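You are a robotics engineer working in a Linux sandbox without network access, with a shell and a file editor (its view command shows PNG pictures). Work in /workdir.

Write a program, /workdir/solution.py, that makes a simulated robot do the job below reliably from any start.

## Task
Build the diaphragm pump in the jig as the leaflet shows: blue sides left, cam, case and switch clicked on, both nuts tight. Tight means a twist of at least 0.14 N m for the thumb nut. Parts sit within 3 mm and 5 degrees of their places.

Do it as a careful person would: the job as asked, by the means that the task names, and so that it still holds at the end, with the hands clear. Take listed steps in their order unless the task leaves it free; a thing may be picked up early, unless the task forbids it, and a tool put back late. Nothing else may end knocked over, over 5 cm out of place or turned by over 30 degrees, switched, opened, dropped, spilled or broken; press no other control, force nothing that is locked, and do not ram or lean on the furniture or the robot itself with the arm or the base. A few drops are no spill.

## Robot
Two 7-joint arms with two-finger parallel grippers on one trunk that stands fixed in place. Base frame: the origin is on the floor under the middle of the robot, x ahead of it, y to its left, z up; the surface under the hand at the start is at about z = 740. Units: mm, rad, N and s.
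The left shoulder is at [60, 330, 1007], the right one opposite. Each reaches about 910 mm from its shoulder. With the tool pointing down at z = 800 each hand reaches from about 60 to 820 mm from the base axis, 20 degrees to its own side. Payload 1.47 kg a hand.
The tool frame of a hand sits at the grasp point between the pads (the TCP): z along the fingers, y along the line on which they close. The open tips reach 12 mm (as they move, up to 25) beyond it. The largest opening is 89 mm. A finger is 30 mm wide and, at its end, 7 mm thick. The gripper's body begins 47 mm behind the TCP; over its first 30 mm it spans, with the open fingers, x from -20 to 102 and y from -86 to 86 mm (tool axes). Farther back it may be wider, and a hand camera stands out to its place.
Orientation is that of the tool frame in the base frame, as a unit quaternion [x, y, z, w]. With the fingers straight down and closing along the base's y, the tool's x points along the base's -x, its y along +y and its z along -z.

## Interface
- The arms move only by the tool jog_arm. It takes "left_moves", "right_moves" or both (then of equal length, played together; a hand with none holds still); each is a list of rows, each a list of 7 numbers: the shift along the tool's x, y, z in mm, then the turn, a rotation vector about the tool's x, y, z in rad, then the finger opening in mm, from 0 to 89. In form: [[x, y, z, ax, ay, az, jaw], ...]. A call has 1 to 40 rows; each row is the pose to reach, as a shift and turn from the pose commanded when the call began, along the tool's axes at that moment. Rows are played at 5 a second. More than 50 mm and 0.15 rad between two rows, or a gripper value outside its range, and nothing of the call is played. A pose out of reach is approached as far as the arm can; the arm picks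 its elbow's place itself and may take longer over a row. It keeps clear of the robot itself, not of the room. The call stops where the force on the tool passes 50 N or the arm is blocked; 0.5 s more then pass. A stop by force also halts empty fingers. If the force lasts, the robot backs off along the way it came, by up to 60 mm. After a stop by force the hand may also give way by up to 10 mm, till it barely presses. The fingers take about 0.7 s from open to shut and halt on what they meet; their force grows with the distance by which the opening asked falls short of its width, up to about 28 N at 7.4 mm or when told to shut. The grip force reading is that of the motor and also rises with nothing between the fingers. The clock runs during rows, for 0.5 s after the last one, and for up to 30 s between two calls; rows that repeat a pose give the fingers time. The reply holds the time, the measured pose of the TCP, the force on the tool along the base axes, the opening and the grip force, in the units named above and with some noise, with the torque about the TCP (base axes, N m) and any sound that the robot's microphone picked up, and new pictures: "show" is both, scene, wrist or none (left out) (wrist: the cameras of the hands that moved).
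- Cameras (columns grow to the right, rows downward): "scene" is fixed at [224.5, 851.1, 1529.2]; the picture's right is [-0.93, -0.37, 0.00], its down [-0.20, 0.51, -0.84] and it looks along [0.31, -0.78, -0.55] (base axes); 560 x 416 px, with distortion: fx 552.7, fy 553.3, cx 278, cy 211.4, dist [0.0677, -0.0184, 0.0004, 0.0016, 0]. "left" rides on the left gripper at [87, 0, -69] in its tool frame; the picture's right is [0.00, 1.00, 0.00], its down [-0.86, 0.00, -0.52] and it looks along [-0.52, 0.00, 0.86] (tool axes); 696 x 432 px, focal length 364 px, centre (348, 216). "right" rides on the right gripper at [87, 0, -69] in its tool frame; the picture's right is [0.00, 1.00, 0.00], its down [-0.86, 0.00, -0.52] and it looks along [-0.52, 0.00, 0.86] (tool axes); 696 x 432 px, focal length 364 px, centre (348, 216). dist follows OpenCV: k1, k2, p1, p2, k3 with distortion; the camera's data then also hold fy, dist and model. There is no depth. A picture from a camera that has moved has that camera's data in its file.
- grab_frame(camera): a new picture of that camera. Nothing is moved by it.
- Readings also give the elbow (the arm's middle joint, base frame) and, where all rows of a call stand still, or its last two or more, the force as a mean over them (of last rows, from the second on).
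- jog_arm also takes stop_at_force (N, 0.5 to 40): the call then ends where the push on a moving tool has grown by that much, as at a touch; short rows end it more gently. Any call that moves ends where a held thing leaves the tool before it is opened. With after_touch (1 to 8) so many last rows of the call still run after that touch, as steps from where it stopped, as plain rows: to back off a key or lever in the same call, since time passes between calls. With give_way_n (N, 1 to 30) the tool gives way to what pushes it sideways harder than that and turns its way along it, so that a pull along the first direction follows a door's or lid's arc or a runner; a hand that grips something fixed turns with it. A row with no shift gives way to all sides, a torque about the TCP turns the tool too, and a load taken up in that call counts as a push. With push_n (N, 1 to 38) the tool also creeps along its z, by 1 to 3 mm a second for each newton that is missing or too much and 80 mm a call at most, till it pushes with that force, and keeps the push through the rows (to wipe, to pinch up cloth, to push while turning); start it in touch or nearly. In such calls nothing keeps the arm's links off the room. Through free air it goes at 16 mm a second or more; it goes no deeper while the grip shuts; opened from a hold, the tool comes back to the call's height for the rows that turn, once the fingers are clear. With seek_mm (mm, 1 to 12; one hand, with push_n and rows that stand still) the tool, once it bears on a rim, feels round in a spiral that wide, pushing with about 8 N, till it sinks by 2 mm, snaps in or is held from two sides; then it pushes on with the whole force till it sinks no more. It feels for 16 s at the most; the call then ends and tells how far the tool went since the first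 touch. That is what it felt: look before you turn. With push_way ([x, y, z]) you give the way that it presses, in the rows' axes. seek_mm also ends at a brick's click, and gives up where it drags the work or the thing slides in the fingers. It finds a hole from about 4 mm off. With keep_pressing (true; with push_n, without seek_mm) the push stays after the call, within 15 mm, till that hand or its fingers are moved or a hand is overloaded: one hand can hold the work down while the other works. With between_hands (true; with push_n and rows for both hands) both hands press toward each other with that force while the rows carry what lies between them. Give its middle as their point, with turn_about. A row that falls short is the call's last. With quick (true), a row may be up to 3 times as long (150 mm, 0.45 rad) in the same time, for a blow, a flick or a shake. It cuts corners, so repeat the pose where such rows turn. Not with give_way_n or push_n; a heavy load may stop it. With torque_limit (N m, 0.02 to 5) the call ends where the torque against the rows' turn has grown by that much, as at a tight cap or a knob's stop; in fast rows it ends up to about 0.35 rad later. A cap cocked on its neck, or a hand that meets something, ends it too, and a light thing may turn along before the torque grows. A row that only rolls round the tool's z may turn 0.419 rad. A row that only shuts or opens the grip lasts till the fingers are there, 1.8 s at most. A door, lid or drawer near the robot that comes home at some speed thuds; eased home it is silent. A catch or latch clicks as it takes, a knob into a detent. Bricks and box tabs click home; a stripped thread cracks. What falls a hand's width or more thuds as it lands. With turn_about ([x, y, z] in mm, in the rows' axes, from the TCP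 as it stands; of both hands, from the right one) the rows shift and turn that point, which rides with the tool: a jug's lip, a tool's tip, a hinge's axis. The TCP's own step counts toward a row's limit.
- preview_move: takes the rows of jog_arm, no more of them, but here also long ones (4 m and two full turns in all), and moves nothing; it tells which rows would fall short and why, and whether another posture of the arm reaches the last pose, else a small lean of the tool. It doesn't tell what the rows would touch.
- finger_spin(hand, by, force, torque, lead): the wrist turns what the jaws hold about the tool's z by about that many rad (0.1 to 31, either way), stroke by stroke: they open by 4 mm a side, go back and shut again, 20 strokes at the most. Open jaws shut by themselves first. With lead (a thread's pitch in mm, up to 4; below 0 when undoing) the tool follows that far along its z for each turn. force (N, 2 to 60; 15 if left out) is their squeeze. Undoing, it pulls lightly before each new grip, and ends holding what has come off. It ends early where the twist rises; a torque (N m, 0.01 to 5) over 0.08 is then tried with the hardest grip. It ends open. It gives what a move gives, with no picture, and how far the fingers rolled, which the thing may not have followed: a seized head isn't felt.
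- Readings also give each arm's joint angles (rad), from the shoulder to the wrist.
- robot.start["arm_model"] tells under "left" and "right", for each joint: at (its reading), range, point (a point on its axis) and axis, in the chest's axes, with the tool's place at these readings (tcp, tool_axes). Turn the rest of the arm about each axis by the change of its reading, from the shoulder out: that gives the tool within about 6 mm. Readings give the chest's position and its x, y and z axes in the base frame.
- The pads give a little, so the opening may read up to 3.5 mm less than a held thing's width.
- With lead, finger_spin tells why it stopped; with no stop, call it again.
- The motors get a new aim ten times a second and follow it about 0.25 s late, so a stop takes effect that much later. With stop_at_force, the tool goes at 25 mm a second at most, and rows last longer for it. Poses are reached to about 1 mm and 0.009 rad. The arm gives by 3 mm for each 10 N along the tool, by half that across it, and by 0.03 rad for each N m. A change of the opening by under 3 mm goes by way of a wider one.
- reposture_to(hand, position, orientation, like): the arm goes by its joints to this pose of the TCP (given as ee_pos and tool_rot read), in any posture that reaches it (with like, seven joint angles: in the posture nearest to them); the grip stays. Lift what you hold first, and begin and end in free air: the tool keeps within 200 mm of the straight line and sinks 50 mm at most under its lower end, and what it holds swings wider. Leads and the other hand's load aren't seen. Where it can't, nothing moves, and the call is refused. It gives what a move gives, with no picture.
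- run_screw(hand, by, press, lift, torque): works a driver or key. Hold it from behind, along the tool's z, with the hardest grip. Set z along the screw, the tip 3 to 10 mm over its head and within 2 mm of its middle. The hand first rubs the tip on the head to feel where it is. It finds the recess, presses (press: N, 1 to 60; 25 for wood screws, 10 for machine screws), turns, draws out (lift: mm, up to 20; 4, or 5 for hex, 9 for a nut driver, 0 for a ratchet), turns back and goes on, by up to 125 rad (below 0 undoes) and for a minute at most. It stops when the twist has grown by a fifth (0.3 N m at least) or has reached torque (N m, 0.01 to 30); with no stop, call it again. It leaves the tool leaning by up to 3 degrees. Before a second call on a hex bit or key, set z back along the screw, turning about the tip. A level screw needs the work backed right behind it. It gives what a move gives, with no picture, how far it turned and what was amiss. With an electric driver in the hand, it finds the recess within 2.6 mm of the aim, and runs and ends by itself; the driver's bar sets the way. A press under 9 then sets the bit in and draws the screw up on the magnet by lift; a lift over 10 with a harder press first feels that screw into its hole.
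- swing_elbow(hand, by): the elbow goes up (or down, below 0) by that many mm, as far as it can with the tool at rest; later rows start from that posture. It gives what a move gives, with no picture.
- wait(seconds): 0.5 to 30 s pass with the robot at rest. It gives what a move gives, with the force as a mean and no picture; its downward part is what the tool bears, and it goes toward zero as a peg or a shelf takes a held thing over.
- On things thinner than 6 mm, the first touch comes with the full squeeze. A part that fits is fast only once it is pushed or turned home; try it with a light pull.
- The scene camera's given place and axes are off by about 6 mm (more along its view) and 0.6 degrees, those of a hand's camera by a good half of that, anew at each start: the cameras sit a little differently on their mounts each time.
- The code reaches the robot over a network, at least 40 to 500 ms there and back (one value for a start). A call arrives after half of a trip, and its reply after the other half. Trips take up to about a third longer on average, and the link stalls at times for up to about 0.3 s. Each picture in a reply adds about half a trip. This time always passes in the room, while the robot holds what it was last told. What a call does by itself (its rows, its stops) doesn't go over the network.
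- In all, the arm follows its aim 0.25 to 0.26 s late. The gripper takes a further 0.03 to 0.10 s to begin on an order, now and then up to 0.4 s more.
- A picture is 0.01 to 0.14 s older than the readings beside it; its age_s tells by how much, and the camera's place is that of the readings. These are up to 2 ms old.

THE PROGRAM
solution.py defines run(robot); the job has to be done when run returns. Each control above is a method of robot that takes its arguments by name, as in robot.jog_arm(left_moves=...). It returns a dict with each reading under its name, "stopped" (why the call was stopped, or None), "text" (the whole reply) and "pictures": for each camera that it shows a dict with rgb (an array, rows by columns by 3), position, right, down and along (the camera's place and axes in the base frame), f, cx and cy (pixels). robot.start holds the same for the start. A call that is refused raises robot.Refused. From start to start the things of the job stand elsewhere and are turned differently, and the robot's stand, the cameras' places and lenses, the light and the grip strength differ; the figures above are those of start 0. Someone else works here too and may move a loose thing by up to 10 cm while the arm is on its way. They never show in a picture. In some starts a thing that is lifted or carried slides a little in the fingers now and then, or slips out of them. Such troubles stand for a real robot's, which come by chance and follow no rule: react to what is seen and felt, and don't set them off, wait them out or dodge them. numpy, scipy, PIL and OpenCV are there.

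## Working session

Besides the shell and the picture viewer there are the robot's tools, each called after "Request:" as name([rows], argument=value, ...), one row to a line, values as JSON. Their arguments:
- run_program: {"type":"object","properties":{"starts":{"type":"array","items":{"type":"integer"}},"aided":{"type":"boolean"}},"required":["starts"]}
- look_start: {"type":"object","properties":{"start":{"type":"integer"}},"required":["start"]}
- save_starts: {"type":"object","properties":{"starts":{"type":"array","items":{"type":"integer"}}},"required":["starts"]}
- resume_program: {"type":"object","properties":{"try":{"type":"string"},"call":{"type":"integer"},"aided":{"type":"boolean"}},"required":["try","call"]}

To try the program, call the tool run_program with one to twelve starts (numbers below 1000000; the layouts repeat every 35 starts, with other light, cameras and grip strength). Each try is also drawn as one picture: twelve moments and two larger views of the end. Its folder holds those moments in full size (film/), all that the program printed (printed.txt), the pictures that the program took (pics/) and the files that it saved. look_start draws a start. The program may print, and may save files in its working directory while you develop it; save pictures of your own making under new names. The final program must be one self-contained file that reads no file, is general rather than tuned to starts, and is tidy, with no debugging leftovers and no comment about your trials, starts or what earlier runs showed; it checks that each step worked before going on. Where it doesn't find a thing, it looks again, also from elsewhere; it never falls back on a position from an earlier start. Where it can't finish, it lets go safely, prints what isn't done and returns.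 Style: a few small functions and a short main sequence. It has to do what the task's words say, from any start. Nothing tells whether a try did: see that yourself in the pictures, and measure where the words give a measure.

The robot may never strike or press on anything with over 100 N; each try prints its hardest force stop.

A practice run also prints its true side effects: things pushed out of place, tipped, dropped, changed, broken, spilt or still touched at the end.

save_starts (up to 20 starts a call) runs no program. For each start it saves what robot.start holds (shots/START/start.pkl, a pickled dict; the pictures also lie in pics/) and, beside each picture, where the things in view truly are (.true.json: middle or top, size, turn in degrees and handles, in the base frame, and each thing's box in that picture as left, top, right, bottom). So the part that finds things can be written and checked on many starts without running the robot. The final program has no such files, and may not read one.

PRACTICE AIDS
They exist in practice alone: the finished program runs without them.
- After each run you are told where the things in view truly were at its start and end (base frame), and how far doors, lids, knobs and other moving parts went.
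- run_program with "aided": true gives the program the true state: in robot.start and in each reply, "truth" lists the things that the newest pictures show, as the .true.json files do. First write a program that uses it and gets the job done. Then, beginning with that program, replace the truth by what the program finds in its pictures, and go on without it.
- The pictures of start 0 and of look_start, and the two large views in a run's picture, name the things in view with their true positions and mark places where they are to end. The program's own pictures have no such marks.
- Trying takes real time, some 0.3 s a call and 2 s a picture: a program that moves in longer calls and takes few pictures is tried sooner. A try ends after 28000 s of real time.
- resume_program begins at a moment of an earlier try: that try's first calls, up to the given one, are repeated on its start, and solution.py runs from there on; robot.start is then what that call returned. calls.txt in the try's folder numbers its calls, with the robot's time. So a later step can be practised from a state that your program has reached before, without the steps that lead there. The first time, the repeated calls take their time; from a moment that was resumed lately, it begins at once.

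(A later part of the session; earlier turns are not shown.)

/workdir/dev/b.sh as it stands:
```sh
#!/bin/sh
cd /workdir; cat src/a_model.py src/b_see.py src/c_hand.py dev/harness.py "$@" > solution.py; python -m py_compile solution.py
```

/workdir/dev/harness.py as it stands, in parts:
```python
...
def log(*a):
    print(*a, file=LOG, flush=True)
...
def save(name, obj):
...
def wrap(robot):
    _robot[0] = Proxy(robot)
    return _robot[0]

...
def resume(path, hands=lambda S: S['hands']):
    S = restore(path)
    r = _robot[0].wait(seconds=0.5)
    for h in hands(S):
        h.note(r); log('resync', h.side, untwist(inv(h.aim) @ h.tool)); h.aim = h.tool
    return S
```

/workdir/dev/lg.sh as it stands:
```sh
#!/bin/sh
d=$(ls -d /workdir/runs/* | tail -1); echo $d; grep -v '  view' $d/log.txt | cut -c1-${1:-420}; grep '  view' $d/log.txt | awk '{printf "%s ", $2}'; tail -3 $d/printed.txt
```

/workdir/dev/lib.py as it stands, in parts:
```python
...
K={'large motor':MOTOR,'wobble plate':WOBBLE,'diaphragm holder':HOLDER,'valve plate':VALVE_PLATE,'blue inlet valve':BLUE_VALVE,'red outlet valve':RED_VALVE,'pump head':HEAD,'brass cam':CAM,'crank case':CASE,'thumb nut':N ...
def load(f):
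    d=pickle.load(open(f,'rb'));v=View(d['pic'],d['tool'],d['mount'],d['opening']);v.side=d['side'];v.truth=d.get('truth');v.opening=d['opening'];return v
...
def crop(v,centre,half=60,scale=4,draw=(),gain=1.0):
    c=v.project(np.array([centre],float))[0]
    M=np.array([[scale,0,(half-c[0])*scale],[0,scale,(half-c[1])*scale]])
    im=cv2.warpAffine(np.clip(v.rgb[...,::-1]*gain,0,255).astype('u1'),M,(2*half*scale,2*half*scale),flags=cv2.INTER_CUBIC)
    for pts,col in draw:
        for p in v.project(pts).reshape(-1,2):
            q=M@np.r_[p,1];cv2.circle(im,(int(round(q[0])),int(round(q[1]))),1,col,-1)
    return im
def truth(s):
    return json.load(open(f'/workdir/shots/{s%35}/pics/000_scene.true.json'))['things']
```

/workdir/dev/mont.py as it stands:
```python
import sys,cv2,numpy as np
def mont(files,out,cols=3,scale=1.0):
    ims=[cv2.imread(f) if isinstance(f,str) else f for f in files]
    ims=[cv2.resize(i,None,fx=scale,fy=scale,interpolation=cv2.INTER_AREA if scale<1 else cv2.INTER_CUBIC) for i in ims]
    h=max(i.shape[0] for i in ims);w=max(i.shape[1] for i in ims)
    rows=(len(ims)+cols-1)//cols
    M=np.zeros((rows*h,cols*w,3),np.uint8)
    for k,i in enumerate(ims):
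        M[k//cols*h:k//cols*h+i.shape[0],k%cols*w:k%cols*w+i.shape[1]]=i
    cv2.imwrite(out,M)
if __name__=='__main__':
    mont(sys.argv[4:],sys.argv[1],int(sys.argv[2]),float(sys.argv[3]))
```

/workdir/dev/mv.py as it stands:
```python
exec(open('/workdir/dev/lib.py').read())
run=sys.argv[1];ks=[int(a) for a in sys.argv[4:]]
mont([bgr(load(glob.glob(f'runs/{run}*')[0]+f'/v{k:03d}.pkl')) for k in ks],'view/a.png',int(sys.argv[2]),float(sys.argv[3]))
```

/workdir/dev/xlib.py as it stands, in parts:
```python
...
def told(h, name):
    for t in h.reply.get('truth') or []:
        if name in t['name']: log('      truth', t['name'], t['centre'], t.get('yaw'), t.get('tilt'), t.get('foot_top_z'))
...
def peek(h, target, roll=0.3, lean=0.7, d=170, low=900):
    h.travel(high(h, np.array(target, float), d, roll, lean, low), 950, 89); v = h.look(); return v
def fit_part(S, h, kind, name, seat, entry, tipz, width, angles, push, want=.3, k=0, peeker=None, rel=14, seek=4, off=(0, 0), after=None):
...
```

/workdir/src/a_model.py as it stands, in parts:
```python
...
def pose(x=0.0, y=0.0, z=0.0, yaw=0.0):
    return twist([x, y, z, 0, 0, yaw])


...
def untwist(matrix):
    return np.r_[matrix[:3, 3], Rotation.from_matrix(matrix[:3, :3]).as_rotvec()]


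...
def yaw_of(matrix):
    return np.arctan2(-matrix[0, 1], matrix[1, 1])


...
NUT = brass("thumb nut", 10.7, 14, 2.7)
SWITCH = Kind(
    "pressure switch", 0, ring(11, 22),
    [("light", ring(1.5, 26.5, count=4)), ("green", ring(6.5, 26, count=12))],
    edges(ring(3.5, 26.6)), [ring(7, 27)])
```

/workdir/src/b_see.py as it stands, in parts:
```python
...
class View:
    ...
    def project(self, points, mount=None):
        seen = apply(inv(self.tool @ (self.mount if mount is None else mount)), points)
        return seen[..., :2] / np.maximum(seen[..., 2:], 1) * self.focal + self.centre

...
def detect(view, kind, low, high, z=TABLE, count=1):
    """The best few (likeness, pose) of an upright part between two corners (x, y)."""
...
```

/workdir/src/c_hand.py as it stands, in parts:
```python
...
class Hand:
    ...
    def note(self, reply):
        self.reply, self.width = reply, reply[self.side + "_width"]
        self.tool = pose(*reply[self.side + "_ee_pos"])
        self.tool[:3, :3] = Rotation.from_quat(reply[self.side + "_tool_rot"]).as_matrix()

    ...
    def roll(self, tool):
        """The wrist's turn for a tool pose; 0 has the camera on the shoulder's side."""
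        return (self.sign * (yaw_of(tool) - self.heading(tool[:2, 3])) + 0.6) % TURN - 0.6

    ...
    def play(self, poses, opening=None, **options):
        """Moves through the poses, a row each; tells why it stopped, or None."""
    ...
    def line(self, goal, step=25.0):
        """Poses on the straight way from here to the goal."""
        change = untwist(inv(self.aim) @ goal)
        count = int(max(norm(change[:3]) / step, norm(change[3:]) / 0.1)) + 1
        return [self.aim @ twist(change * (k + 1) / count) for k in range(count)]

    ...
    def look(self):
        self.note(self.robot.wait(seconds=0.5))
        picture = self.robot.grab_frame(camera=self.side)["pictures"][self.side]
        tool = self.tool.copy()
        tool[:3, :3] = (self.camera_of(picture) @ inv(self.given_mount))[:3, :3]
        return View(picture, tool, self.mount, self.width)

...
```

```bash
cd /workdir; cat > dev/x1.py <<'E'

def run(robot):
    robot = wrap(robot); robot.n = 0
    S = resume('/workdir/runs/017_start17/st_nut_spun_398.pkl')
    L, R = S['hands']; jig = S['jig']
    d = np.radians
    h = R; kind = NUT; name = 'nut'
    for k in range(3):
        r = robot.finger_spin(hand=h.side, by=18, lead=.8, torque=.2); h.note(r); h.aim = h.tool
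        log('roll', h.roll(h.tool), {k: v for k, v in r.items() if not k.startswith(('left_', 'right_', 'truth', 'text', 'pict', 'chest'))})
        h.look(); told(h, name); told(h, 'head'); told(h, 'motor')
        if r['stopped']: break
    save('nut_tight', S)
    h.play([h.aim] * 3, 0, show='none')
    h.play([h.aim @ pose(yaw=-.02 * k) for k in range(1, 4)], show='none')
    for k in range(8):
        h.play([h.aim @ pose(yaw=.03)] * 3, show='none')
    h.look(); told(h, name); told(h, 'head')
E
dev/b.sh dev/xlib.py dev/x1.py
```

```text
(no output)
```

Request:
resume_program(try="017_start17", call=398, aided=true)

```text
start 17: the program ran to its end; ended at 912 s after 16 calls; force stops 0; side effects: dp nut0 is still touched; picture: runs/018_start17/film.png
truly, at the start (base frame, mm): large motor middle [581.0, -147.0, 772.0], turned -167.0 degrees; wobble plate middle [671.0, 69.0, 748.0], turned 80.0 degrees; diaphragm holder middle [473.0, 26.0, 747.0], turned 2.0 degrees; valve plate middle [593.0, -245.0, 746.0], turned -8.0 degrees; blue inlet valve middle [664.0, 234.0, 748.0], turned 18.0 degrees; red outlet valve middle [526.0, -102.0, 748.0], turned 91.0 degrees; pump head middle [700.0, -178.0, 751.0], turned -130.0 degrees; brass cam middle [533.0, 98.0, 745.0], turned -111.0 degrees; crank case middle [634.0, 159.0, 775.0], turned -76.0 degrees; thumb nut middle [563.0, -87.0, 747.0], turned -178.0 degrees; thumb nut middle [617.0, -80.0, 747.0], turned 100.0 degrees; pressure switch middle [372.0, -151.0, 753.0], turned -121.0 degrees; short intake tube middle [662.0, 365.0, 760.0]; leaded lamp plate middle [717.0, 355.0, 770.0], turned -90.0 degrees; piped bottle collar middle [693.0, 392.0, 770.0], turned -90.0 degrees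; short feed tube middle [719.0, 400.0, 773.0]
truly, at the end (base frame, mm): diaphragm holder middle [610.0, 26.0, 817.0], turned -93.0 degrees; valve plate middle [610.0, 26.0, 830.0], turned -93.0 degrees; pump head middle [610.0, 26.0, 848.0], turned -93.0 degrees; crank case middle [610.0, 25.0, 826.0], turned -93.0 degrees; thumb nut middle [592.0, 45.0, 859.0], turned 139.0 degrees; pump leaflet middle [876.0, 41.0, 873.0], turned -93.0 degrees; piped intake weight middle [657.0, 314.0, 757.0], turned 90.0 degrees; short intake tube middle [662.0, 365.0, 760.0]; piped bottle collar middle [693.0, 392.0, 770.0], turned -90.0 degrees; leaded lamp plate middle [717.0, 355.0, 770.0], turned -90.0 degrees; leaded battery cell middle [667.0, 488.0, 765.0], turned -180.0 degrees; pump clamp middle [495.0, 640.0, 752.0], turned -90.0 degrees; black cell wire middle [686.0, 467.0, 757.0]; red cell wire middle [684.0, 472.0, 757.0]; short feed tube middle [719.0, 400.0, 773.0]; leaded pump middle [717.0, 448.0, 770.0], turned -90.0 degrees
```

```bash
/workdir/dev/lg.sh 600 | grep -v '617.0, -80'
```

```text
/workdir/runs/018_start17
resync left [-0.  0.  0.  0.  0. -0.]
resync right [-0.15  0.49 -0.7  -0.02  0.01  0.01]
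   #400 t897 finger_spin right {'hand': 'right', 'by': 18, 'lead': 0.8, 'torque': 0.2} pos [592.9  43.9 886. ] F [-0.7  0.5 -0.3] T [-0.01 -0.03  0.02] w 33.6 g 0.1 | fingers rolled: 12.601 strokes: 6 stopped: the twist at the wrist rose to the torque asked for
roll 5.142826605223863 {'stopped': 'the twist at the wrist rose to the torque asked for', 'time_s': 897.4, 'fingers rolled': 12.601, 'strokes': 6}
      truth thumb nut [592.0, 44.0, 859.0] 147.0 0 [852.0, 866.0]
      truth pump head [610.0, 25.0, 848.0] -91.0 0 [836.0, 859.0]
== saved nut_tight at call 402
   #403 t900 jog_arm right {'show': 'none'} pos [592.7  43.9 886.1] F [-0.4 -0.8  0. ] T [ 0.03  0.02 -0.01] w 21.4 g 27.7 | 
   #404 t902 jog_arm right {'show': 'none'} pos [592.6  44.9 886.3] F [-1.1 -0.4  1.1] T [-0.09  0.13 -0.08] w 21.4 g 27.8 | 
   #405 t903 jog_arm right {'show': 'none'} pos [592.9  45.  886.3] F [-1.4  0.   0.6] T [0.02 0.15 0.  ] w 21.4 g 27.5 | 
   #406 t904 jog_arm right {'show': 'none'} pos [592.4  44.5 886.2] F [0.6 1.  1.1] T [ 0.04 -0.18  0.02] w 21.4 g 27.7 | 
   #407 t905 jog_arm right {'show': 'none'} pos [592.3  44.7 886.2] F [ 0.1  1.  -0.7] T [-0.01 -0.09  0.06] w 21.4 g 27.8 | 
   #408 t906 jog_arm right {'show': 'none'} pos [592.4  44.3 886.4] F [0.2 2.5 0.5] T [ 0.06 -0.04  0.18] w 21.7 g 27.7 | 
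   #409 t908 jog_arm right {'show': 'none'} pos [592.3  43.8 886.5] F [1.2 1.8 2.6] T [ 0.08 -0.17  0.17] w 21.7 g 28.0 | 
   #410 t909 jog_arm right {'show': 'none'} pos [592.2  43.9 886.4] F [0.9 0.5 2. ] T [0.01 0.   0.18] w 21.7 g 27.8 | 
   #411 t910 jog_arm right {'show': 'none'} pos [592.5  44.1 886.4] F [-0.7 -0.1  1. ] T [ 0.03 -0.05  0.23] w 21.7 g 28.3 | 
   #412 t911 jog_arm right {'show': 'none'} pos [592.4  44.2 886.3] F [-1.1  0.6  0.4] T [0.   0.01 0.18] w 21.7 g 27.6 | 
      truth thumb nut [592.0, 45.0, 859.0] 139.0 0 [852.0, 866.0]
      truth pump head [610.0, 26.0, 848.0] -93.0 0 [836.0, 859.0]
117 118 
```

```bash
cd /workdir; cat > dev/x1.py <<'E'

def run(robot):
    robot = wrap(robot); robot.n = 0
    S = resume('/workdir/runs/018_start17/st_nut_tight_402.pkl')
    L, R = S['hands']; jig = S['jig']
    h = R
    h.play(h.line(h.aim @ pose(yaw=-2.0), 10), 34)
    h.play([h.aim] * 3, 0)
    for k in range(22):
        h.play([h.aim @ pose(yaw=.08)] * 2)
        T = [robot.wait(seconds=.5)['right_wrist_torque'][2] for _ in range(3)]
        tr = robot.last['truth'] if k % 3 else h.look() and robot.last['truth']
        log(k, round(np.mean(T), 3), round(np.degrees(yaw_of(h.tool)), 1), [(t['yaw'], t['foot_top_z']) for t in tr if t['centre'][2] > 845 and ('nut' in t['name'] or 'head' in t['name'])], [l for l in h.reply['text'].split('\n') if 'heard' in l])
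E
dev/b.sh dev/xlib.py dev/x1.py
```

```text
(no output)
```

Request:
resume_program(try="018_start17", call=402, aided=true)

```text
start 17: the program ran to its end; ended at 1013 s after 107 calls; force stops 0; side effects: dp nut0 is still touched; picture: runs/019_start17/film.png
truly, at the start (base frame, mm): large motor middle [581.0, -147.0, 772.0], turned -167.0 degrees; wobble plate middle [671.0, 69.0, 748.0], turned 80.0 degrees; diaphragm holder middle [473.0, 26.0, 747.0], turned 2.0 degrees; valve plate middle [593.0, -245.0, 746.0], turned -8.0 degrees; blue inlet valve middle [664.0, 234.0, 748.0], turned 18.0 degrees; red outlet valve middle [526.0, -102.0, 748.0], turned 91.0 degrees; pump head middle [700.0, -178.0, 751.0], turned -130.0 degrees; brass cam middle [533.0, 98.0, 745.0], turned -111.0 degrees; crank case middle [634.0, 159.0, 775.0], turned -76.0 degrees; thumb nut middle [563.0, -87.0, 747.0], turned -178.0 degrees; thumb nut middle [617.0, -80.0, 747.0], turned 100.0 degrees; pressure switch middle [372.0, -151.0, 753.0], turned -121.0 degrees; short intake tube middle [662.0, 365.0, 760.0]; leaded lamp plate middle [717.0, 355.0, 770.0], turned -90.0 degrees; piped bottle collar middle [693.0, 392.0, 770.0], turned -90.0 degrees; short feed tube middle [719.0, 400.0, 773.0]
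truly, at the end (base frame, mm): diaphragm holder middle [610.0, 26.0, 817.0], turned -93.0 degrees; valve plate middle [610.0, 26.0, 830.0], turned -93.0 degrees; pump head middle [610.0, 26.0, 848.0], turned -93.0 degrees; crank case middle [610.0, 25.0, 826.0], turned -93.0 degrees; thumb nut middle [592.0, 45.0, 859.0], turned 130.0 degrees; pump leaflet middle [876.0, 41.0, 873.0], turned -93.0 degrees; piped intake weight middle [657.0, 314.0, 757.0], turned 90.0 degrees; short intake tube middle [662.0, 365.0, 760.0]; piped bottle collar middle [693.0, 392.0, 770.0], turned -90.0 degrees; leaded lamp plate middle [717.0, 355.0, 770.0], turned -90.0 degrees; leaded battery cell middle [667.0, 488.0, 765.0], turned -180.0 degrees; pump clamp middle [495.0, 640.0, 752.0], turned -90.0 degrees; black cell wire middle [686.0, 467.0, 757.0]; red cell wire middle [684.0, 472.0, 757.0]; short feed tube middle [719.0, 400.0, 773.0]; leaded pump middle [717.0, 448.0, 770.0], turned -90.0 degrees
```

```bash
/workdir/dev/lg.sh 600 | grep -v '617.0, -80'
```

```text
/workdir/runs/019_start17
resync left [-0.  0.  0.  0.  0. -0.]
resync right [-0.29 -0.05 -0.2  -0.   -0.   -0.  ]
0 0.11 -149.3 [(-93.0, [836.0, 860.0]), (142.0, [852.0, 866.0])] []
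1 0.107 -153.8 [(-93.0, [836.0, 859.0]), (140.0, [852.0, 866.0])] []
2 0.093 -158.4 [(-93.0, [836.0, 859.0]), (139.0, [852.0, 866.0])] []
3 0.087 -162.9 [(-93.0, [836.0, 859.0]), (139.0, [852.0, 866.0])] []
4 0.05 -167.7 [(-93.0, [836.0, 859.0]), (139.0, [852.0, 866.0])] []
5 0.047 -172.2 [(-93.0, [836.0, 859.0]), (139.0, [852.0, 866.0])] []
6 0.087 -176.7 [(-93.0, [836.0, 860.0]), (138.0, [852.0, 866.0])] []
7 0.09 178.9 [(-93.0, [836.0, 859.0]), (137.0, [852.0, 866.0])] []
8 0.103 174.4 [(-93.0, [836.0, 860.0]), (135.0, [852.0, 867.0])] []
9 0.11 169.6 [(-93.0, [836.0, 860.0]), (134.0, [852.0, 866.0])] []
10 0.093 165.2 [(-93.0, [836.0, 859.0]), (133.0, [852.0, 866.0])] []
11 0.047 160.2 [(-93.0, [836.0, 860.0]), (133.0, [852.0, 866.0])] []
12 0.033 155.8 [(-93.0, [836.0, 859.0]), (133.0, [852.0, 866.0])] []
13 0.063 151.0 [(-93.0, [836.0, 860.0]), (133.0, [852.0, 866.0])] []
14 0.103 146.7 [(-93.0, [836.0, 860.0]), (133.0, [852.0, 866.0])] []
15 0.127 142.1 [(-93.0, [836.0, 860.0]), (132.0, [852.0, 866.0])] []
16 0.083 137.6 [(-93.0, [836.0, 859.0]), (131.0, [852.0, 866.0])] []
17 0.07 133.0 [(-93.0, [836.0, 859.0]), (131.0, [852.0, 866.0])] []
18 0.077 128.3 [(-93.0, [836.0, 859.0]), (130.0, [852.0, 866.0])] []
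19 0.097 123.7 [(-93.0, [836.0, 859.0]), (130.0, [852.0, 866.0])] []
20 0.063 119.1 [(-93.0, [836.0, 859.0]), (130.0, [852.0, 866.0])] []
21 0.097 114.6 [(-93.0, [836.0, 859.0]), (130.0, [852.0, 866.0])] []
118 119 120 121 122 123 124 125 
```

```bash
cd /workdir; cat > dev/x1.py <<'E'

def run(robot):
    robot = wrap(robot); robot.n = 0
    S = resume('/workdir/runs/018_start17/st_nut_tight_402.pkl')
    L, R = S['hands']; jig = S['jig']
    h = R
    def state():
        h.look()
        log('      hand yaw', round(np.degrees(yaw_of(h.tool)), 1), [(t['yaw'], t['foot_top_z']) for t in robot.last['truth'] if t['centre'][2] > 845 and ('nut' in t['name'] or 'head' in t['name'])])
    state()
    h.play(h.line(h.aim @ pose(yaw=-2.5), 10), 34)
    state()
    for lim in (.1, .14, .18, .22, .26, .3):
        h.play([h.aim] * 3, 0)
        h.play([h.aim @ pose(yaw=.04 * k) for k in range(1, 11)], torque_limit=lim)
        h.play([h.aim] * 3, 34)
        state()
    for tq in (.2, .25, .3, .4, .6):
        h.note(robot.finger_spin(hand=h.side, by=3, lead=.8, torque=tq)); h.aim = h.tool
        state()
E
dev/b.sh dev/xlib.py dev/x1.py
```

```text
(no output)
```

Request:
resume_program(try="018_start17", call=402, aided=true)

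```text
start 17: the program ran to its end; ended at 1031 s after 51 calls; force stops 0; side effects: none; picture: runs/020_start17/film.png
truly, at the start (base frame, mm): large motor middle [581.0, -147.0, 772.0], turned -167.0 degrees; wobble plate middle [671.0, 69.0, 748.0], turned 80.0 degrees; diaphragm holder middle [473.0, 26.0, 747.0], turned 2.0 degrees; valve plate middle [593.0, -245.0, 746.0], turned -8.0 degrees; blue inlet valve middle [664.0, 234.0, 748.0], turned 18.0 degrees; red outlet valve middle [526.0, -102.0, 748.0], turned 91.0 degrees; pump head middle [700.0, -178.0, 751.0], turned -130.0 degrees; brass cam middle [533.0, 98.0, 745.0], turned -111.0 degrees; crank case middle [634.0, 159.0, 775.0], turned -76.0 degrees; thumb nut middle [563.0, -87.0, 747.0], turned -178.0 degrees; thumb nut middle [617.0, -80.0, 747.0], turned 100.0 degrees; pressure switch middle [372.0, -151.0, 753.0], turned -121.0 degrees; short intake tube middle [662.0, 365.0, 760.0]; leaded lamp plate middle [717.0, 355.0, 770.0], turned -90.0 degrees; piped bottle collar middle [693.0, 392.0, 770.0], turned -90.0 degrees; short feed tube middle [719.0, 400.0, 773.0]
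truly, at the end (base frame, mm): diaphragm holder middle [610.0, 25.0, 817.0], turned -93.0 degrees; valve plate middle [610.0, 25.0, 830.0], turned -93.0 degrees; pump head middle [610.0, 25.0, 847.0], turned -93.0 degrees; crank case middle [610.0, 25.0, 826.0], turned -93.0 degrees; thumb nut middle [592.0, 45.0, 859.0], turned 126.0 degrees; pump leaflet middle [876.0, 41.0, 873.0], turned -93.0 degrees; piped intake weight middle [657.0, 314.0, 757.0], turned 90.0 degrees; short intake tube middle [662.0, 365.0, 760.0]; leaded lamp plate middle [717.0, 355.0, 770.0], turned -90.0 degrees; piped bottle collar middle [693.0, 392.0, 770.0], turned -90.0 degrees; leaded battery cell middle [667.0, 488.0, 765.0], turned -180.0 degrees; pump clamp middle [495.0, 640.0, 752.0], turned -90.0 degrees; black cell wire middle [686.0, 467.0, 757.0]; red cell wire middle [684.0, 472.0, 757.0]; short feed tube middle [719.0, 400.0, 773.0]; leaded pump middle [717.0, 448.0, 770.0], turned -90.0 degrees
```

```bash
/workdir/dev/lg.sh 600 | grep -v '617.0, -80'
```

```text
/workdir/runs/020_start17
resync left [-0.  0.  0.  0.  0. -0.]
resync right [-0.29 -0.05 -0.2  -0.   -0.   -0.  ]
      hand yaw 100.4 [(-91.0, [836.0, 859.0]), (147.0, [852.0, 866.0])]
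      hand yaw -116.2 [(-91.0, [836.0, 859.0]), (147.0, [852.0, 866.0])]
   #410 t912 jog_arm right {'torque_limit': 0.1} pos [592.7  44.6 886.5] F [-0.1 -0.4 -0.5] T [-0.01  0.02 -0.03] w 21.6 g 27.6 | stopped in row 3 (right hand): the torque grew by the amount asked; the commanded pose is now the measured one
      hand yaw -118.5 [(-92.0, [836.0, 859.0]), (145.0, [852.0, 866.0])]
   #415 t917 jog_arm right {'torque_limit': 0.14} pos [592.4  44.5 886.5] F [-0.8 -0.3  0.9] T [-0.04  0.08 -0.01] w 21.9 g 27.5 | stopped in row 3 (right hand): the torque grew by the amount asked; the commanded pose is now the measured one
      hand yaw -119.5 [(-91.0, [836.0, 859.0]), (146.0, [852.0, 866.0])]
   #420 t923 jog_arm right {'torque_limit': 0.18} pos [592.7  45.1 886.9] F [-0.8 -1.7 -1. ] T [-0.02  0.04 -0.05] w 22.0 g 27.8 | stopped in row 3 (right hand): the torque grew by the amount asked; the commanded pose is now the measured one
      hand yaw -122.3 [(-91.0, [836.0, 859.0]), (146.0, [852.0, 866.0])]
   #425 t931 jog_arm right {'torque_limit': 0.22} pos [593.6  45.9 886.6] F [-0.1 -0.4  0.8] T [0.01 0.02 0.02] w 21.1 g 27.9 | stopped in row 10 (right hand): the torque grew by the amount asked; the commanded pose is now the measured one
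      hand yaw -143.6 [(-93.0, [836.0, 859.0]), (143.0, [852.0, 866.0])]
   #430 t937 jog_arm right {'torque_limit': 0.26} pos [593.2  45.5 886.6] F [-0.1  0.7  0.9] T [-0.01  0.03  0.01] w 22.0 g 27.9 | stopped in row 3 (right hand): the torque grew by the amount asked; the commanded pose is now the measured one
      hand yaw -145.7 [(-91.0, [836.0, 859.0]), (143.0, [852.0, 866.0])]
   #435 t943 jog_arm right {'torque_limit': 0.3} pos [593.7  45.4 886.7] F [-0.2 -1.3 -0.5] T [0.03 0.01 0.01] w 21.5 g 28.0 | stopped in row 4 (right hand): the torque grew by the amount asked; the commanded pose is now the measured one
      hand yaw -152.0 [(-93.0, [836.0, 859.0]), (137.0, [852.0, 866.0])]
   #439 t957 finger_spin right {'hand': 'right', 'by': 3, 'lead': 0.8, 'torque': 0.2} pos [594.1  45.3 887.2] F [ 0.1 -0.6 -1. ] T [0.01 0.   0.02] w 32.8 g 0.0 | fingers rolled: 0.035 strokes: 2 stopped: the twist at the wrist rose to the torque asked for
      hand yaw -158.4 [(-90.0, [836.0, 859.0]), (134.0, [852.0, 866.0])]
   #442 t973 finger_spin right {'hand': 'right', 'by': 3, 'lead': 0.8, 'torque': 0.25} pos [594.1  44.3 887.3] F [-0.7  0.2  0.2] T [0.   0.   0.02] w 32.2 g 0.1 | fingers rolled: 0.785 strokes: 2 stopped: the twist at the wrist rose to the torque asked for
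      hand yaw -157.2 [(-92.0, [836.0, 859.0]), (131.0, [852.0, 866.0])]
   #445 t990 finger_spin right {'hand': 'right', 'by': 3, 'lead': 0.8, 'torque': 0.3} pos [593.3  44.5 887.4] F [ 1.4  0.1 -0.1] T [0.   0.02 0.  ] w 32.2 g 0.0 | fingers rolled: 0.873 strokes: 2 stopped: the twist at the wrist rose to the torque asked for
      hand yaw -160.2 [(-92.0, [836.0, 859.0]), (130.0, [852.0, 866.0])]
   #448 t1009 finger_spin right {'hand': 'right', 'by': 3, 'lead': 0.8, 'torque': 0.4} pos [593.8  44.2 887.7] F [-0.8  0.9 -0.2] T [ 0.01 -0.01  0.  ] w 32.2 g 0.0 | fingers rolled: 3.002 strokes: 3
      hand yaw 148.1 [(-93.0, [836.0, 859.0]), (128.0, [852.0, 866.0])]
   #451 t1030 finger_spin right {'hand': 'right', 'by': 3, 'lead': 0.8, 'torque': 0.6} pos [593.3  45.7 887.5] F [-0.5  0.2  0.2] T [0.   0.02 0.06] w 32.4 g 0.1 | fingers rolled: 3.002 strokes: 3
      hand yaw 96.7 [(-93.0, [836.0, 859.0]), (126.0, [852.0, 866.0])]
118 119 120 121 122 123 124 125 126 127 128 129 130 
```

```bash
cd /workdir; cat > dev/x1.py <<'E'

def run(robot):
    robot = wrap(robot); robot.n = 0
    S = resume('/workdir/runs/018_start17/st_nut_tight_402.pkl')
    L, R = S['hands']; jig = S['jig']
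    h = R
    h.play(h.line(pose(0, 0, 50) @ h.aim, 10), 34)
    def after(h, held):
        for p in (10, 15, 20, 25):
            h.play([h.aim] * 5, push_n=p)
            log('part at', untwist(h.tool @ held))
    fit_part(S, R, SWITCH, 'switch', jig @ pose(0, 0, 112), 859, 6, 22, (-np.pi / 4, 3 * np.pi / 4), 5, after=after)
    peek(R, (610, 25, 860), .3, -.2, 130, 930); peek(R, (610, 25, 860), .3, .5, 130, 930)
E
dev/b.sh dev/xlib.py dev/x1.py
```

```text
(no output)
```

Request:
resume_program(try="018_start17", call=402, aided=true)

```text
start 17: the program ran to its end; ended at 977 s after 41 calls; force stops 0; side effects: none; picture: runs/021_start17/film.png
truly, at the start (base frame, mm): large motor middle [581.0, -147.0, 772.0], turned -167.0 degrees; wobble plate middle [671.0, 69.0, 748.0], turned 80.0 degrees; diaphragm holder middle [473.0, 26.0, 747.0], turned 2.0 degrees; valve plate middle [593.0, -245.0, 746.0], turned -8.0 degrees; blue inlet valve middle [664.0, 234.0, 748.0], turned 18.0 degrees; red outlet valve middle [526.0, -102.0, 748.0], turned 91.0 degrees; pump head middle [700.0, -178.0, 751.0], turned -130.0 degrees; brass cam middle [533.0, 98.0, 745.0], turned -111.0 degrees; crank case middle [634.0, 159.0, 775.0], turned -76.0 degrees; thumb nut middle [563.0, -87.0, 747.0], turned -178.0 degrees; thumb nut middle [617.0, -80.0, 747.0], turned 100.0 degrees; pressure switch middle [372.0, -151.0, 753.0], turned -121.0 degrees; short intake tube middle [662.0, 365.0, 760.0]; leaded lamp plate middle [717.0, 355.0, 770.0], turned -90.0 degrees; piped bottle collar middle [693.0, 392.0, 770.0], turned -90.0 degrees; short feed tube middle [719.0, 400.0, 773.0]
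truly, at the end (base frame, mm): large motor middle [610.0, 25.0, 778.0], turned 89.0 degrees; diaphragm holder middle [610.0, 26.0, 817.0], turned -91.0 degrees; valve plate middle [610.0, 26.0, 830.0], turned -91.0 degrees; pump head middle [610.0, 26.0, 847.0], turned -91.0 degrees; crank case middle [610.0, 25.0, 825.0], turned -91.0 degrees; thumb nut middle [592.0, 45.0, 859.0], turned 147.0 degrees; thumb nut middle [617.0, -80.0, 747.0], turned 100.0 degrees; pressure switch middle [610.0, 26.0, 865.0], turned -177.0 degrees; pump leaflet middle [876.0, 41.0, 873.0], turned -93.0 degrees; short intake tube middle [662.0, 365.0, 760.0]; piped intake weight middle [657.0, 314.0, 757.0], turned 90.0 degrees; piped bottle collar middle [693.0, 392.0, 770.0], turned -90.0 degrees; leaded battery cell middle [667.0, 488.0, 765.0], turned -180.0 degrees; pump clamp middle [495.0, 640.0, 752.0], turned -90.0 degrees; black cell wire middle [686.0, 467.0, 757.0]; leaded lamp plate middle [717.0, 355.0, 770.0], turned -90.0 degrees
```

```bash
/workdir/dev/lg.sh 600 | grep -v '617.0, -80'; cd /workdir; python dev/mv.py 021 3 .8 119 120 122 123 126 127
```

```text
/workdir/runs/021_start17
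resync left [-0.  0.  0.  0.  0. -0.]
resync right [-0.29 -0.05 -0.2  -0.   -0.   -0.  ]
pressure switch detect 0.95 [ 372.91 -150.85  740.      0.      0.      0.  ] fit [ 372.01 -151.15  740.08    0.     -0.     -0.  ] 0.92
   #413 t933 jog_arm right {'stop_at_force': 8} pos [ 372.  -150.5  771.3] F [0.5 0.6 0.3] T [ 0.01 -0.01  0.01] w 36.1 g 0.1 | 
   #416 t936 jog_arm right {'show': 'none'} pos [ 372.  -150.6  771.4] F [0.  0.3 0.1] T [ 0.01 -0.01 -0.01] w 22.1 g 28.2 | 
   #419 t939 jog_arm right {'show': 'none'} pos [ 371.9 -151.3  811. ] F [-0.1 -0.4 -0.3] T [ 0.    0.   -0.03] w 22.1 g 28.1 | 
   in hand [ 0.49  0.17  0.25 -0.   -0.    0.  ] 0.92 held at [-0.05 -0.13 31.08] width 22.1
   #423 t948 jog_arm right {'show': 'none'} pos [608.8  25.5 893.3] F [-0.7 -0.5 -0.1] T [-0.03  0.    0.  ] w 22.1 g 28.1 | 
part at [608.77  25.43 862.22  -0.    -0.     0.01]
   in hand [-0.02  0.06  0.07 -0.   -0.    0.  ] 0.96 held at [ 0.01 -0.1  31.01] width 22.1
      truth pressure switch [609.0, 25.0, 875.0] -178.0 0 [862.0, 888.0]
== saved switch_above at call 425
   #426 t951 jog_arm right {'stop_at_force': 4} pos [611.   25.2 884.5] F [-0.7  0.8  1.1] T [ 0.01  0.02 -0.02] w 22.1 g 27.9 | stopped in row 3 (right hand): the force on the tool changed by as much as was asked; the commanded pose now lies on the row's line, as far along as the tool got
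part at [610.93  25.14 853.49  -0.    -0.     0.01]
   #427 t952 jog_arm right {'push_n': 5} pos [610.4  25.6 883.4] F [-2.6 -1.5  3.7] T [-0.06  0.13  0.  ] w 22.1 g 27.5 | heard: snap
part at [610.27  25.56 852.39  -0.    -0.     0.01]
   in hand [-0.02  0.05  0.06 -0.   -0.    0.  ] 0.92 held at [ 0.06 -0.07 30.95] width 22.1
      truth pressure switch [611.0, 25.0, 865.0] -177.0 0 [852.0, 878.0]
   #430 t956 jog_arm right {'push_n': 10} pos [610.9  25.9 883.4] F [-6.  -2.9  9.9] T [-0.24  0.37  0.01] w 22.1 g 27.8 | 
part at [610.69  25.83 852.39  -0.     0.     0.01]
   #431 t958 jog_arm right {'push_n': 15} pos [610.8  26.  883.4] F [-5.7 -2.8 13.9] T [-0.26  0.41 -0.02] w 22.1 g 27.4 | 
part at [610.7   25.88 852.39  -0.01  -0.     0.01]
   #432 t959 jog_arm right {'push_n': 20} pos [611.2  26.1 883.4] F [-6.8 -3.4 19. ] T [-0.25  0.46  0.04] w 22.1 g 27.9 | 
part at [611.15  26.09 852.39  -0.    -0.     0.01]
   #433 t961 jog_arm right {'push_n': 25} pos [612.8  26.9 883.3] F [-8.1 -3.7 24.4] T [-0.24  0.45  0.02] w 22.1 g 28.2 | heard: pop
part at [612.94  27.02 852.29   0.    -0.01   0.01]
   #434 t963 jog_arm right {'show': 'none'} pos [613.   26.4 883.4] F [-0.5  1.1 -0.1] T [ 0.   -0.02  0.02] w 35.5 g 0.1 | 
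   #435 t965 jog_arm right {'show': 'none'} pos [611.7  25.9 943.2] F [-0.2 -0.7 -0.7] T [0.01 0.   0.01] w 35.5 g 0.1 | 
      truth pressure switch [610.0, 26.0, 865.0] -177.0 0 [852.0, 878.0]
== saved switch at call 437
118 119 120 121 122 123 124 125 126 127 
```

View /workdir/view/a.png

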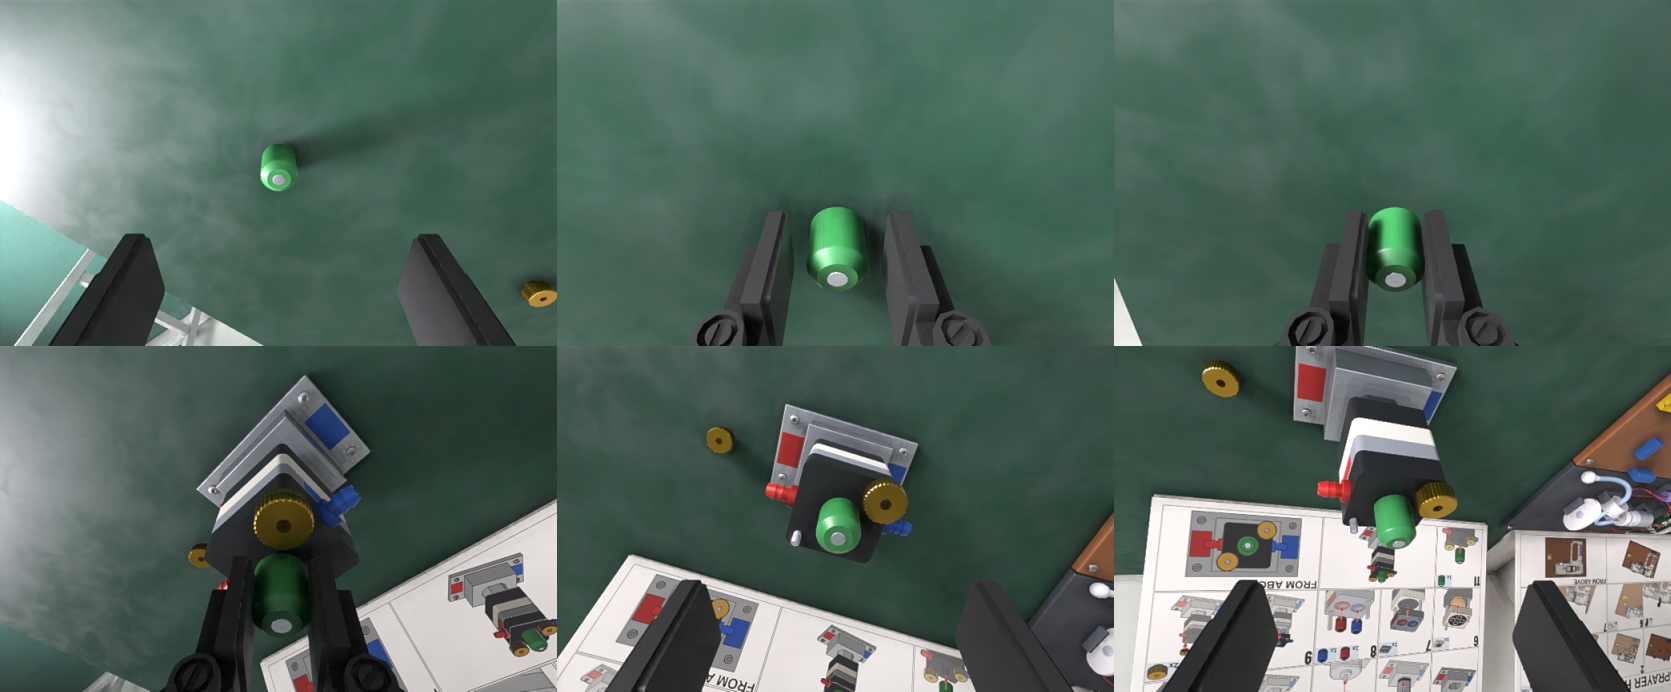

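```bash
cd /workdir; cat > dev/t5.py <<'E'
exec(open('/workdir/dev/lib.py').read())
cal=pickle.load(open('dev/cal7.pkl','rb'))
def views(s,ks=range(1,25)):
    V=[load(f'runs/007_start{s}/v{k:03d}.pkl') for k in ks]
    for v in V: v.mount=cal[s,v.side][1]
    return V
SS=(1,2,4,5,8,10,13,14,16,27,33,34)
if __name__=='__main__':
  good={};bad={}
  t0=time.time()
  for s in SS:
    V=views(s,range(1,13));T=truth(s)[:12]
    for n,k in K.items():
        F=[(i,)+f for i,v in enumerate(V) for f in detect(v,k,(300,-420),(860,400),count=3)]
        tr=[t for t in T if t['name']==n]
        for t in tr: good.setdefault(n,[]).append(sorted([sc for i,sc,P in F if norm(P[:2,3]-t['centre'][:2])<5]+[0,0])[-2:][::-1])
        for i,sc,P in F:
            if all(norm(P[:2,3]-t['centre'][:2])>=5 for t in tr):
                near=min(T,key=lambda t:norm(P[:2,3]-t['centre'][:2]))
                bad.setdefault(n,[]).append((round(float(sc),2),s,i,P[:2,3].round().tolist(),near['name'][:6] if norm(P[:2,3]-near['centre'][:2])<45 else ''))
  for n in K: print(n,np.array(good[n]).T,'\n     ',sorted(bad.get(n,[]),key=lambda x:-x[0])[:5])
  print(time.time()-t0)
E
export OMP_NUM_THREADS=1 OPENBLAS_NUM_THREADS=1; python dev/t5.py
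```

```text
large motor [[0.97 0.96 0.99 0.95 0.   0.95 0.97 0.92 0.93 0.99 0.94 0.98]
 [0.97 0.95 0.91 0.93 0.   0.94 0.95 0.91 0.44 0.98 0.94 0.93]] 
      [(0.72, 33, 1, [699.0, 368.0], ''), (0.68, 1, 3, [811.0, 15.0], ''), (0.68, 13, 9, [802.0, -102.0], ''), (0.68, 27, 7, [751.0, -192.0], ''), (0.68, 33, 2, [856.0, 325.0], '')]
wobble plate [[0.84 0.89 0.94 0.7  0.76 0.86 0.87 0.53 0.74 0.66 0.84 0.87]
 [0.82 0.84 0.78 0.67 0.59 0.74 0.78 0.   0.64 0.55 0.79 0.71]] 
      [(0.49, 10, 11, [451.0, 152.0], 'wobble'), (0.49, 33, 6, [499.0, -71.0], 'wobble'), (0.49, 34, 11, [528.0, 248.0], 'wobble'), (0.47, 5, 10, [570.0, 72.0], 'wobble'), (0.42, 14, 11, [438.0, 203.0], 'wobble')]
diaphragm holder [[0.98 0.99 0.46 0.97 0.96 0.99 0.93 0.95 0.97 0.98 0.98 0.99]
 [0.97 0.95 0.27 0.   0.96 0.   0.92 0.93 0.87 0.98 0.85 0.99]] 
      [(0.29, 33, 0, [684.0, 252.0], ''), (0.28, 13, 4, [619.0, 213.0], 'crank '), (0.28, 16, 3, [730.0, 289.0], ''), (0.28, 33, 4, [642.0, 91.0], 'crank '), (0.27, 16, 4, [734.0, 289.0], '')]
valve plate [[0.98 0.97 0.94 0.98 0.96 0.97 0.97 0.95 0.93 0.97 0.99 0.97]
 [0.97 0.92 0.94 0.97 0.96 0.93 0.96 0.93 0.92 0.95 0.97 0.96]] 
      [(0.01, 33, 2, [848.0, 376.0], '')]
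blue inlet valve [[1.   1.   0.99 1.   1.   1.   1.   0.97 0.99 1.   1.   0.99]
 [1.   1.   0.99 0.99 1.   0.99 0.99 0.96 0.99 0.99 0.96 0.28]] 
      [(0.87, 16, 5, [428.0, -137.0], 'valve '), (0.84, 33, 3, [727.0, -162.0], 'valve '), (0.81, 5, 3, [627.0, -57.0], 'valve '), (0.79, 4, 8, [669.0, -97.0], 'valve '), (0.78, 4, 3, [668.0, -98.0], 'valve ')]
red outlet valve [[1.   1.   1.   1.   1.   1.   1.   1.   1.   1.   1.   1.  ]
 [1.   0.99 0.84 0.99 1.   1.   1.   0.99 1.   1.   1.   0.99]] 
      [(0.96, 5, 4, [638.0, -36.0], 'valve '), (0.95, 1, 4, [679.0, -41.0], 'valve '), (0.94, 2, 3, [781.0, 84.0], 'valve '), (0.92, 2, 2, [782.0, 86.0], 'valve '), (0.92, 4, 7, [670.0, -78.0], 'valve ')]
pump head [[0.92 0.9  0.91 0.98 0.95 0.96 0.96 0.97 0.94 0.91 0.92 0.98]
 [0.47 0.89 0.85 0.95 0.95 0.96 0.89 0.95 0.92 0.9  0.78 0.98]] 
      [(0.47, 16, 6, [696.0, -242.0], 'pump h'), (0.41, 33, 0, [658.0, 365.0], ''), (0.3, 33, 0, [672.0, 324.0], ''), (0.3, 33, 1, [669.0, 320.0], ''), (0.29, 16, 1, [719.0, 360.0], '')]
brass cam [[1.   0.98 1.   1.   1.   1.   0.99 1.   0.99 1.   1.   1.  ]
 [1.   0.91 1.   1.   1.   1.   0.99 0.99 0.97 1.   1.   1.  ]] 
      [(0.95, 4, 4, [846.0, 98.0], ''), (0.93, 4, 3, [847.0, 57.0], ''), (0.93, 10, 2, [850.0, 283.0], ''), (0.86, 4, 3, [833.0, 99.0], ''), (0.86, 5, 2, [852.0, 242.0], '')]
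crank case [[0.93 0.9  0.82 0.88 0.9  0.89 0.92 0.88 0.86 0.78 0.78 0.89]
 [0.65 0.88 0.77 0.86 0.82 0.84 0.85 0.74 0.76 0.77 0.74 0.46]] 
      [(0.33, 14, 0, [631.0, 191.0], 'crank '), (0.24, 33, 4, [666.0, 251.0], ''), (0.22, 10, 0, [634.0, 239.0], 'crank '), (0.21, 1, 4, [640.0, 121.0], ''), (0.2, 8, 3, [859.0, -5.0], '')]
thumb nut [[1. 1. 1. 1. 1. 1. 1. 1. 1. 1. 1. 1. 1. 1. 1. 1. 1. 1. 1. 1. 1. 1. 1. 1.]
 [1. 1. 1. 1. 1. 1. 1. 1. 1. 1. 1. 1. 1. 1. 1. 1. 1. 1. 1. 1. 1. 1. 1. 1.]] 
      [(1.0, 14, 3, [775.0, 31.0], 'brass '), (0.99, 2, 9, [751.0, -30.0], 'brass '), (0.99, 4, 3, [707.0, 14.0], 'brass '), (0.99, 13, 3, [787.0, 26.0], 'brass '), (0.98, 2, 4, [747.0, -25.0], 'brass ')]
pressure switch [[0.97 0.97 0.99 0.97 0.98 0.94 0.98 0.98 0.96 0.98 0.97 0.96]
 [0.93 0.95 0.97 0.96 0.95 0.93 0.97 0.96 0.96 0.98 0.9  0.93]] 
      [(0.67, 27, 3, [848.0, -202.0], ''), (0.66, 33, 3, [843.0, -210.0], ''), (0.63, 4, 8, [836.0, -196.0], ''), (0.63, 10, 3, [849.0, 9.0], ''), (0.62, 5, 3, [846.0, -30.0], '')]
463.8571774959564
```

```bash
cd /workdir; cat > dev/t6.py <<'E'
exec(open('/workdir/dev/t5.py').read().split("if __name__")[0])
ims=[]
for s,n in ((8,'motor'),(4,'holder'),(14,'wobble'),(5,'holder'),(16,'motor'),(34,'blue')):
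    V=views(s,range(1,13));t=[t for t in truth(s) if n in t['name']][0];c=np.array(t['centre'])
    k=0
    for v in V:
        p=v.project(c[None])[0]
        if 5<p[0]<690 and 5<p[1]<427 and k<4: ims.append(crop(v,c,64,2));k+=1
    ims+=[np.zeros((256,256,3),'u1')]*(4-k)
    print(s,n,c)
mont(ims,'view/a.png',4)
E
python dev/t6.py
```

```text
8 motor [762.  81. 772.]
4 holder [353. 150. 747.]
14 wobble [444. 222. 748.]
5 holder [368. 265. 747.]
16 motor [765. -73. 772.]
34 blue [811. -93. 748.]
```

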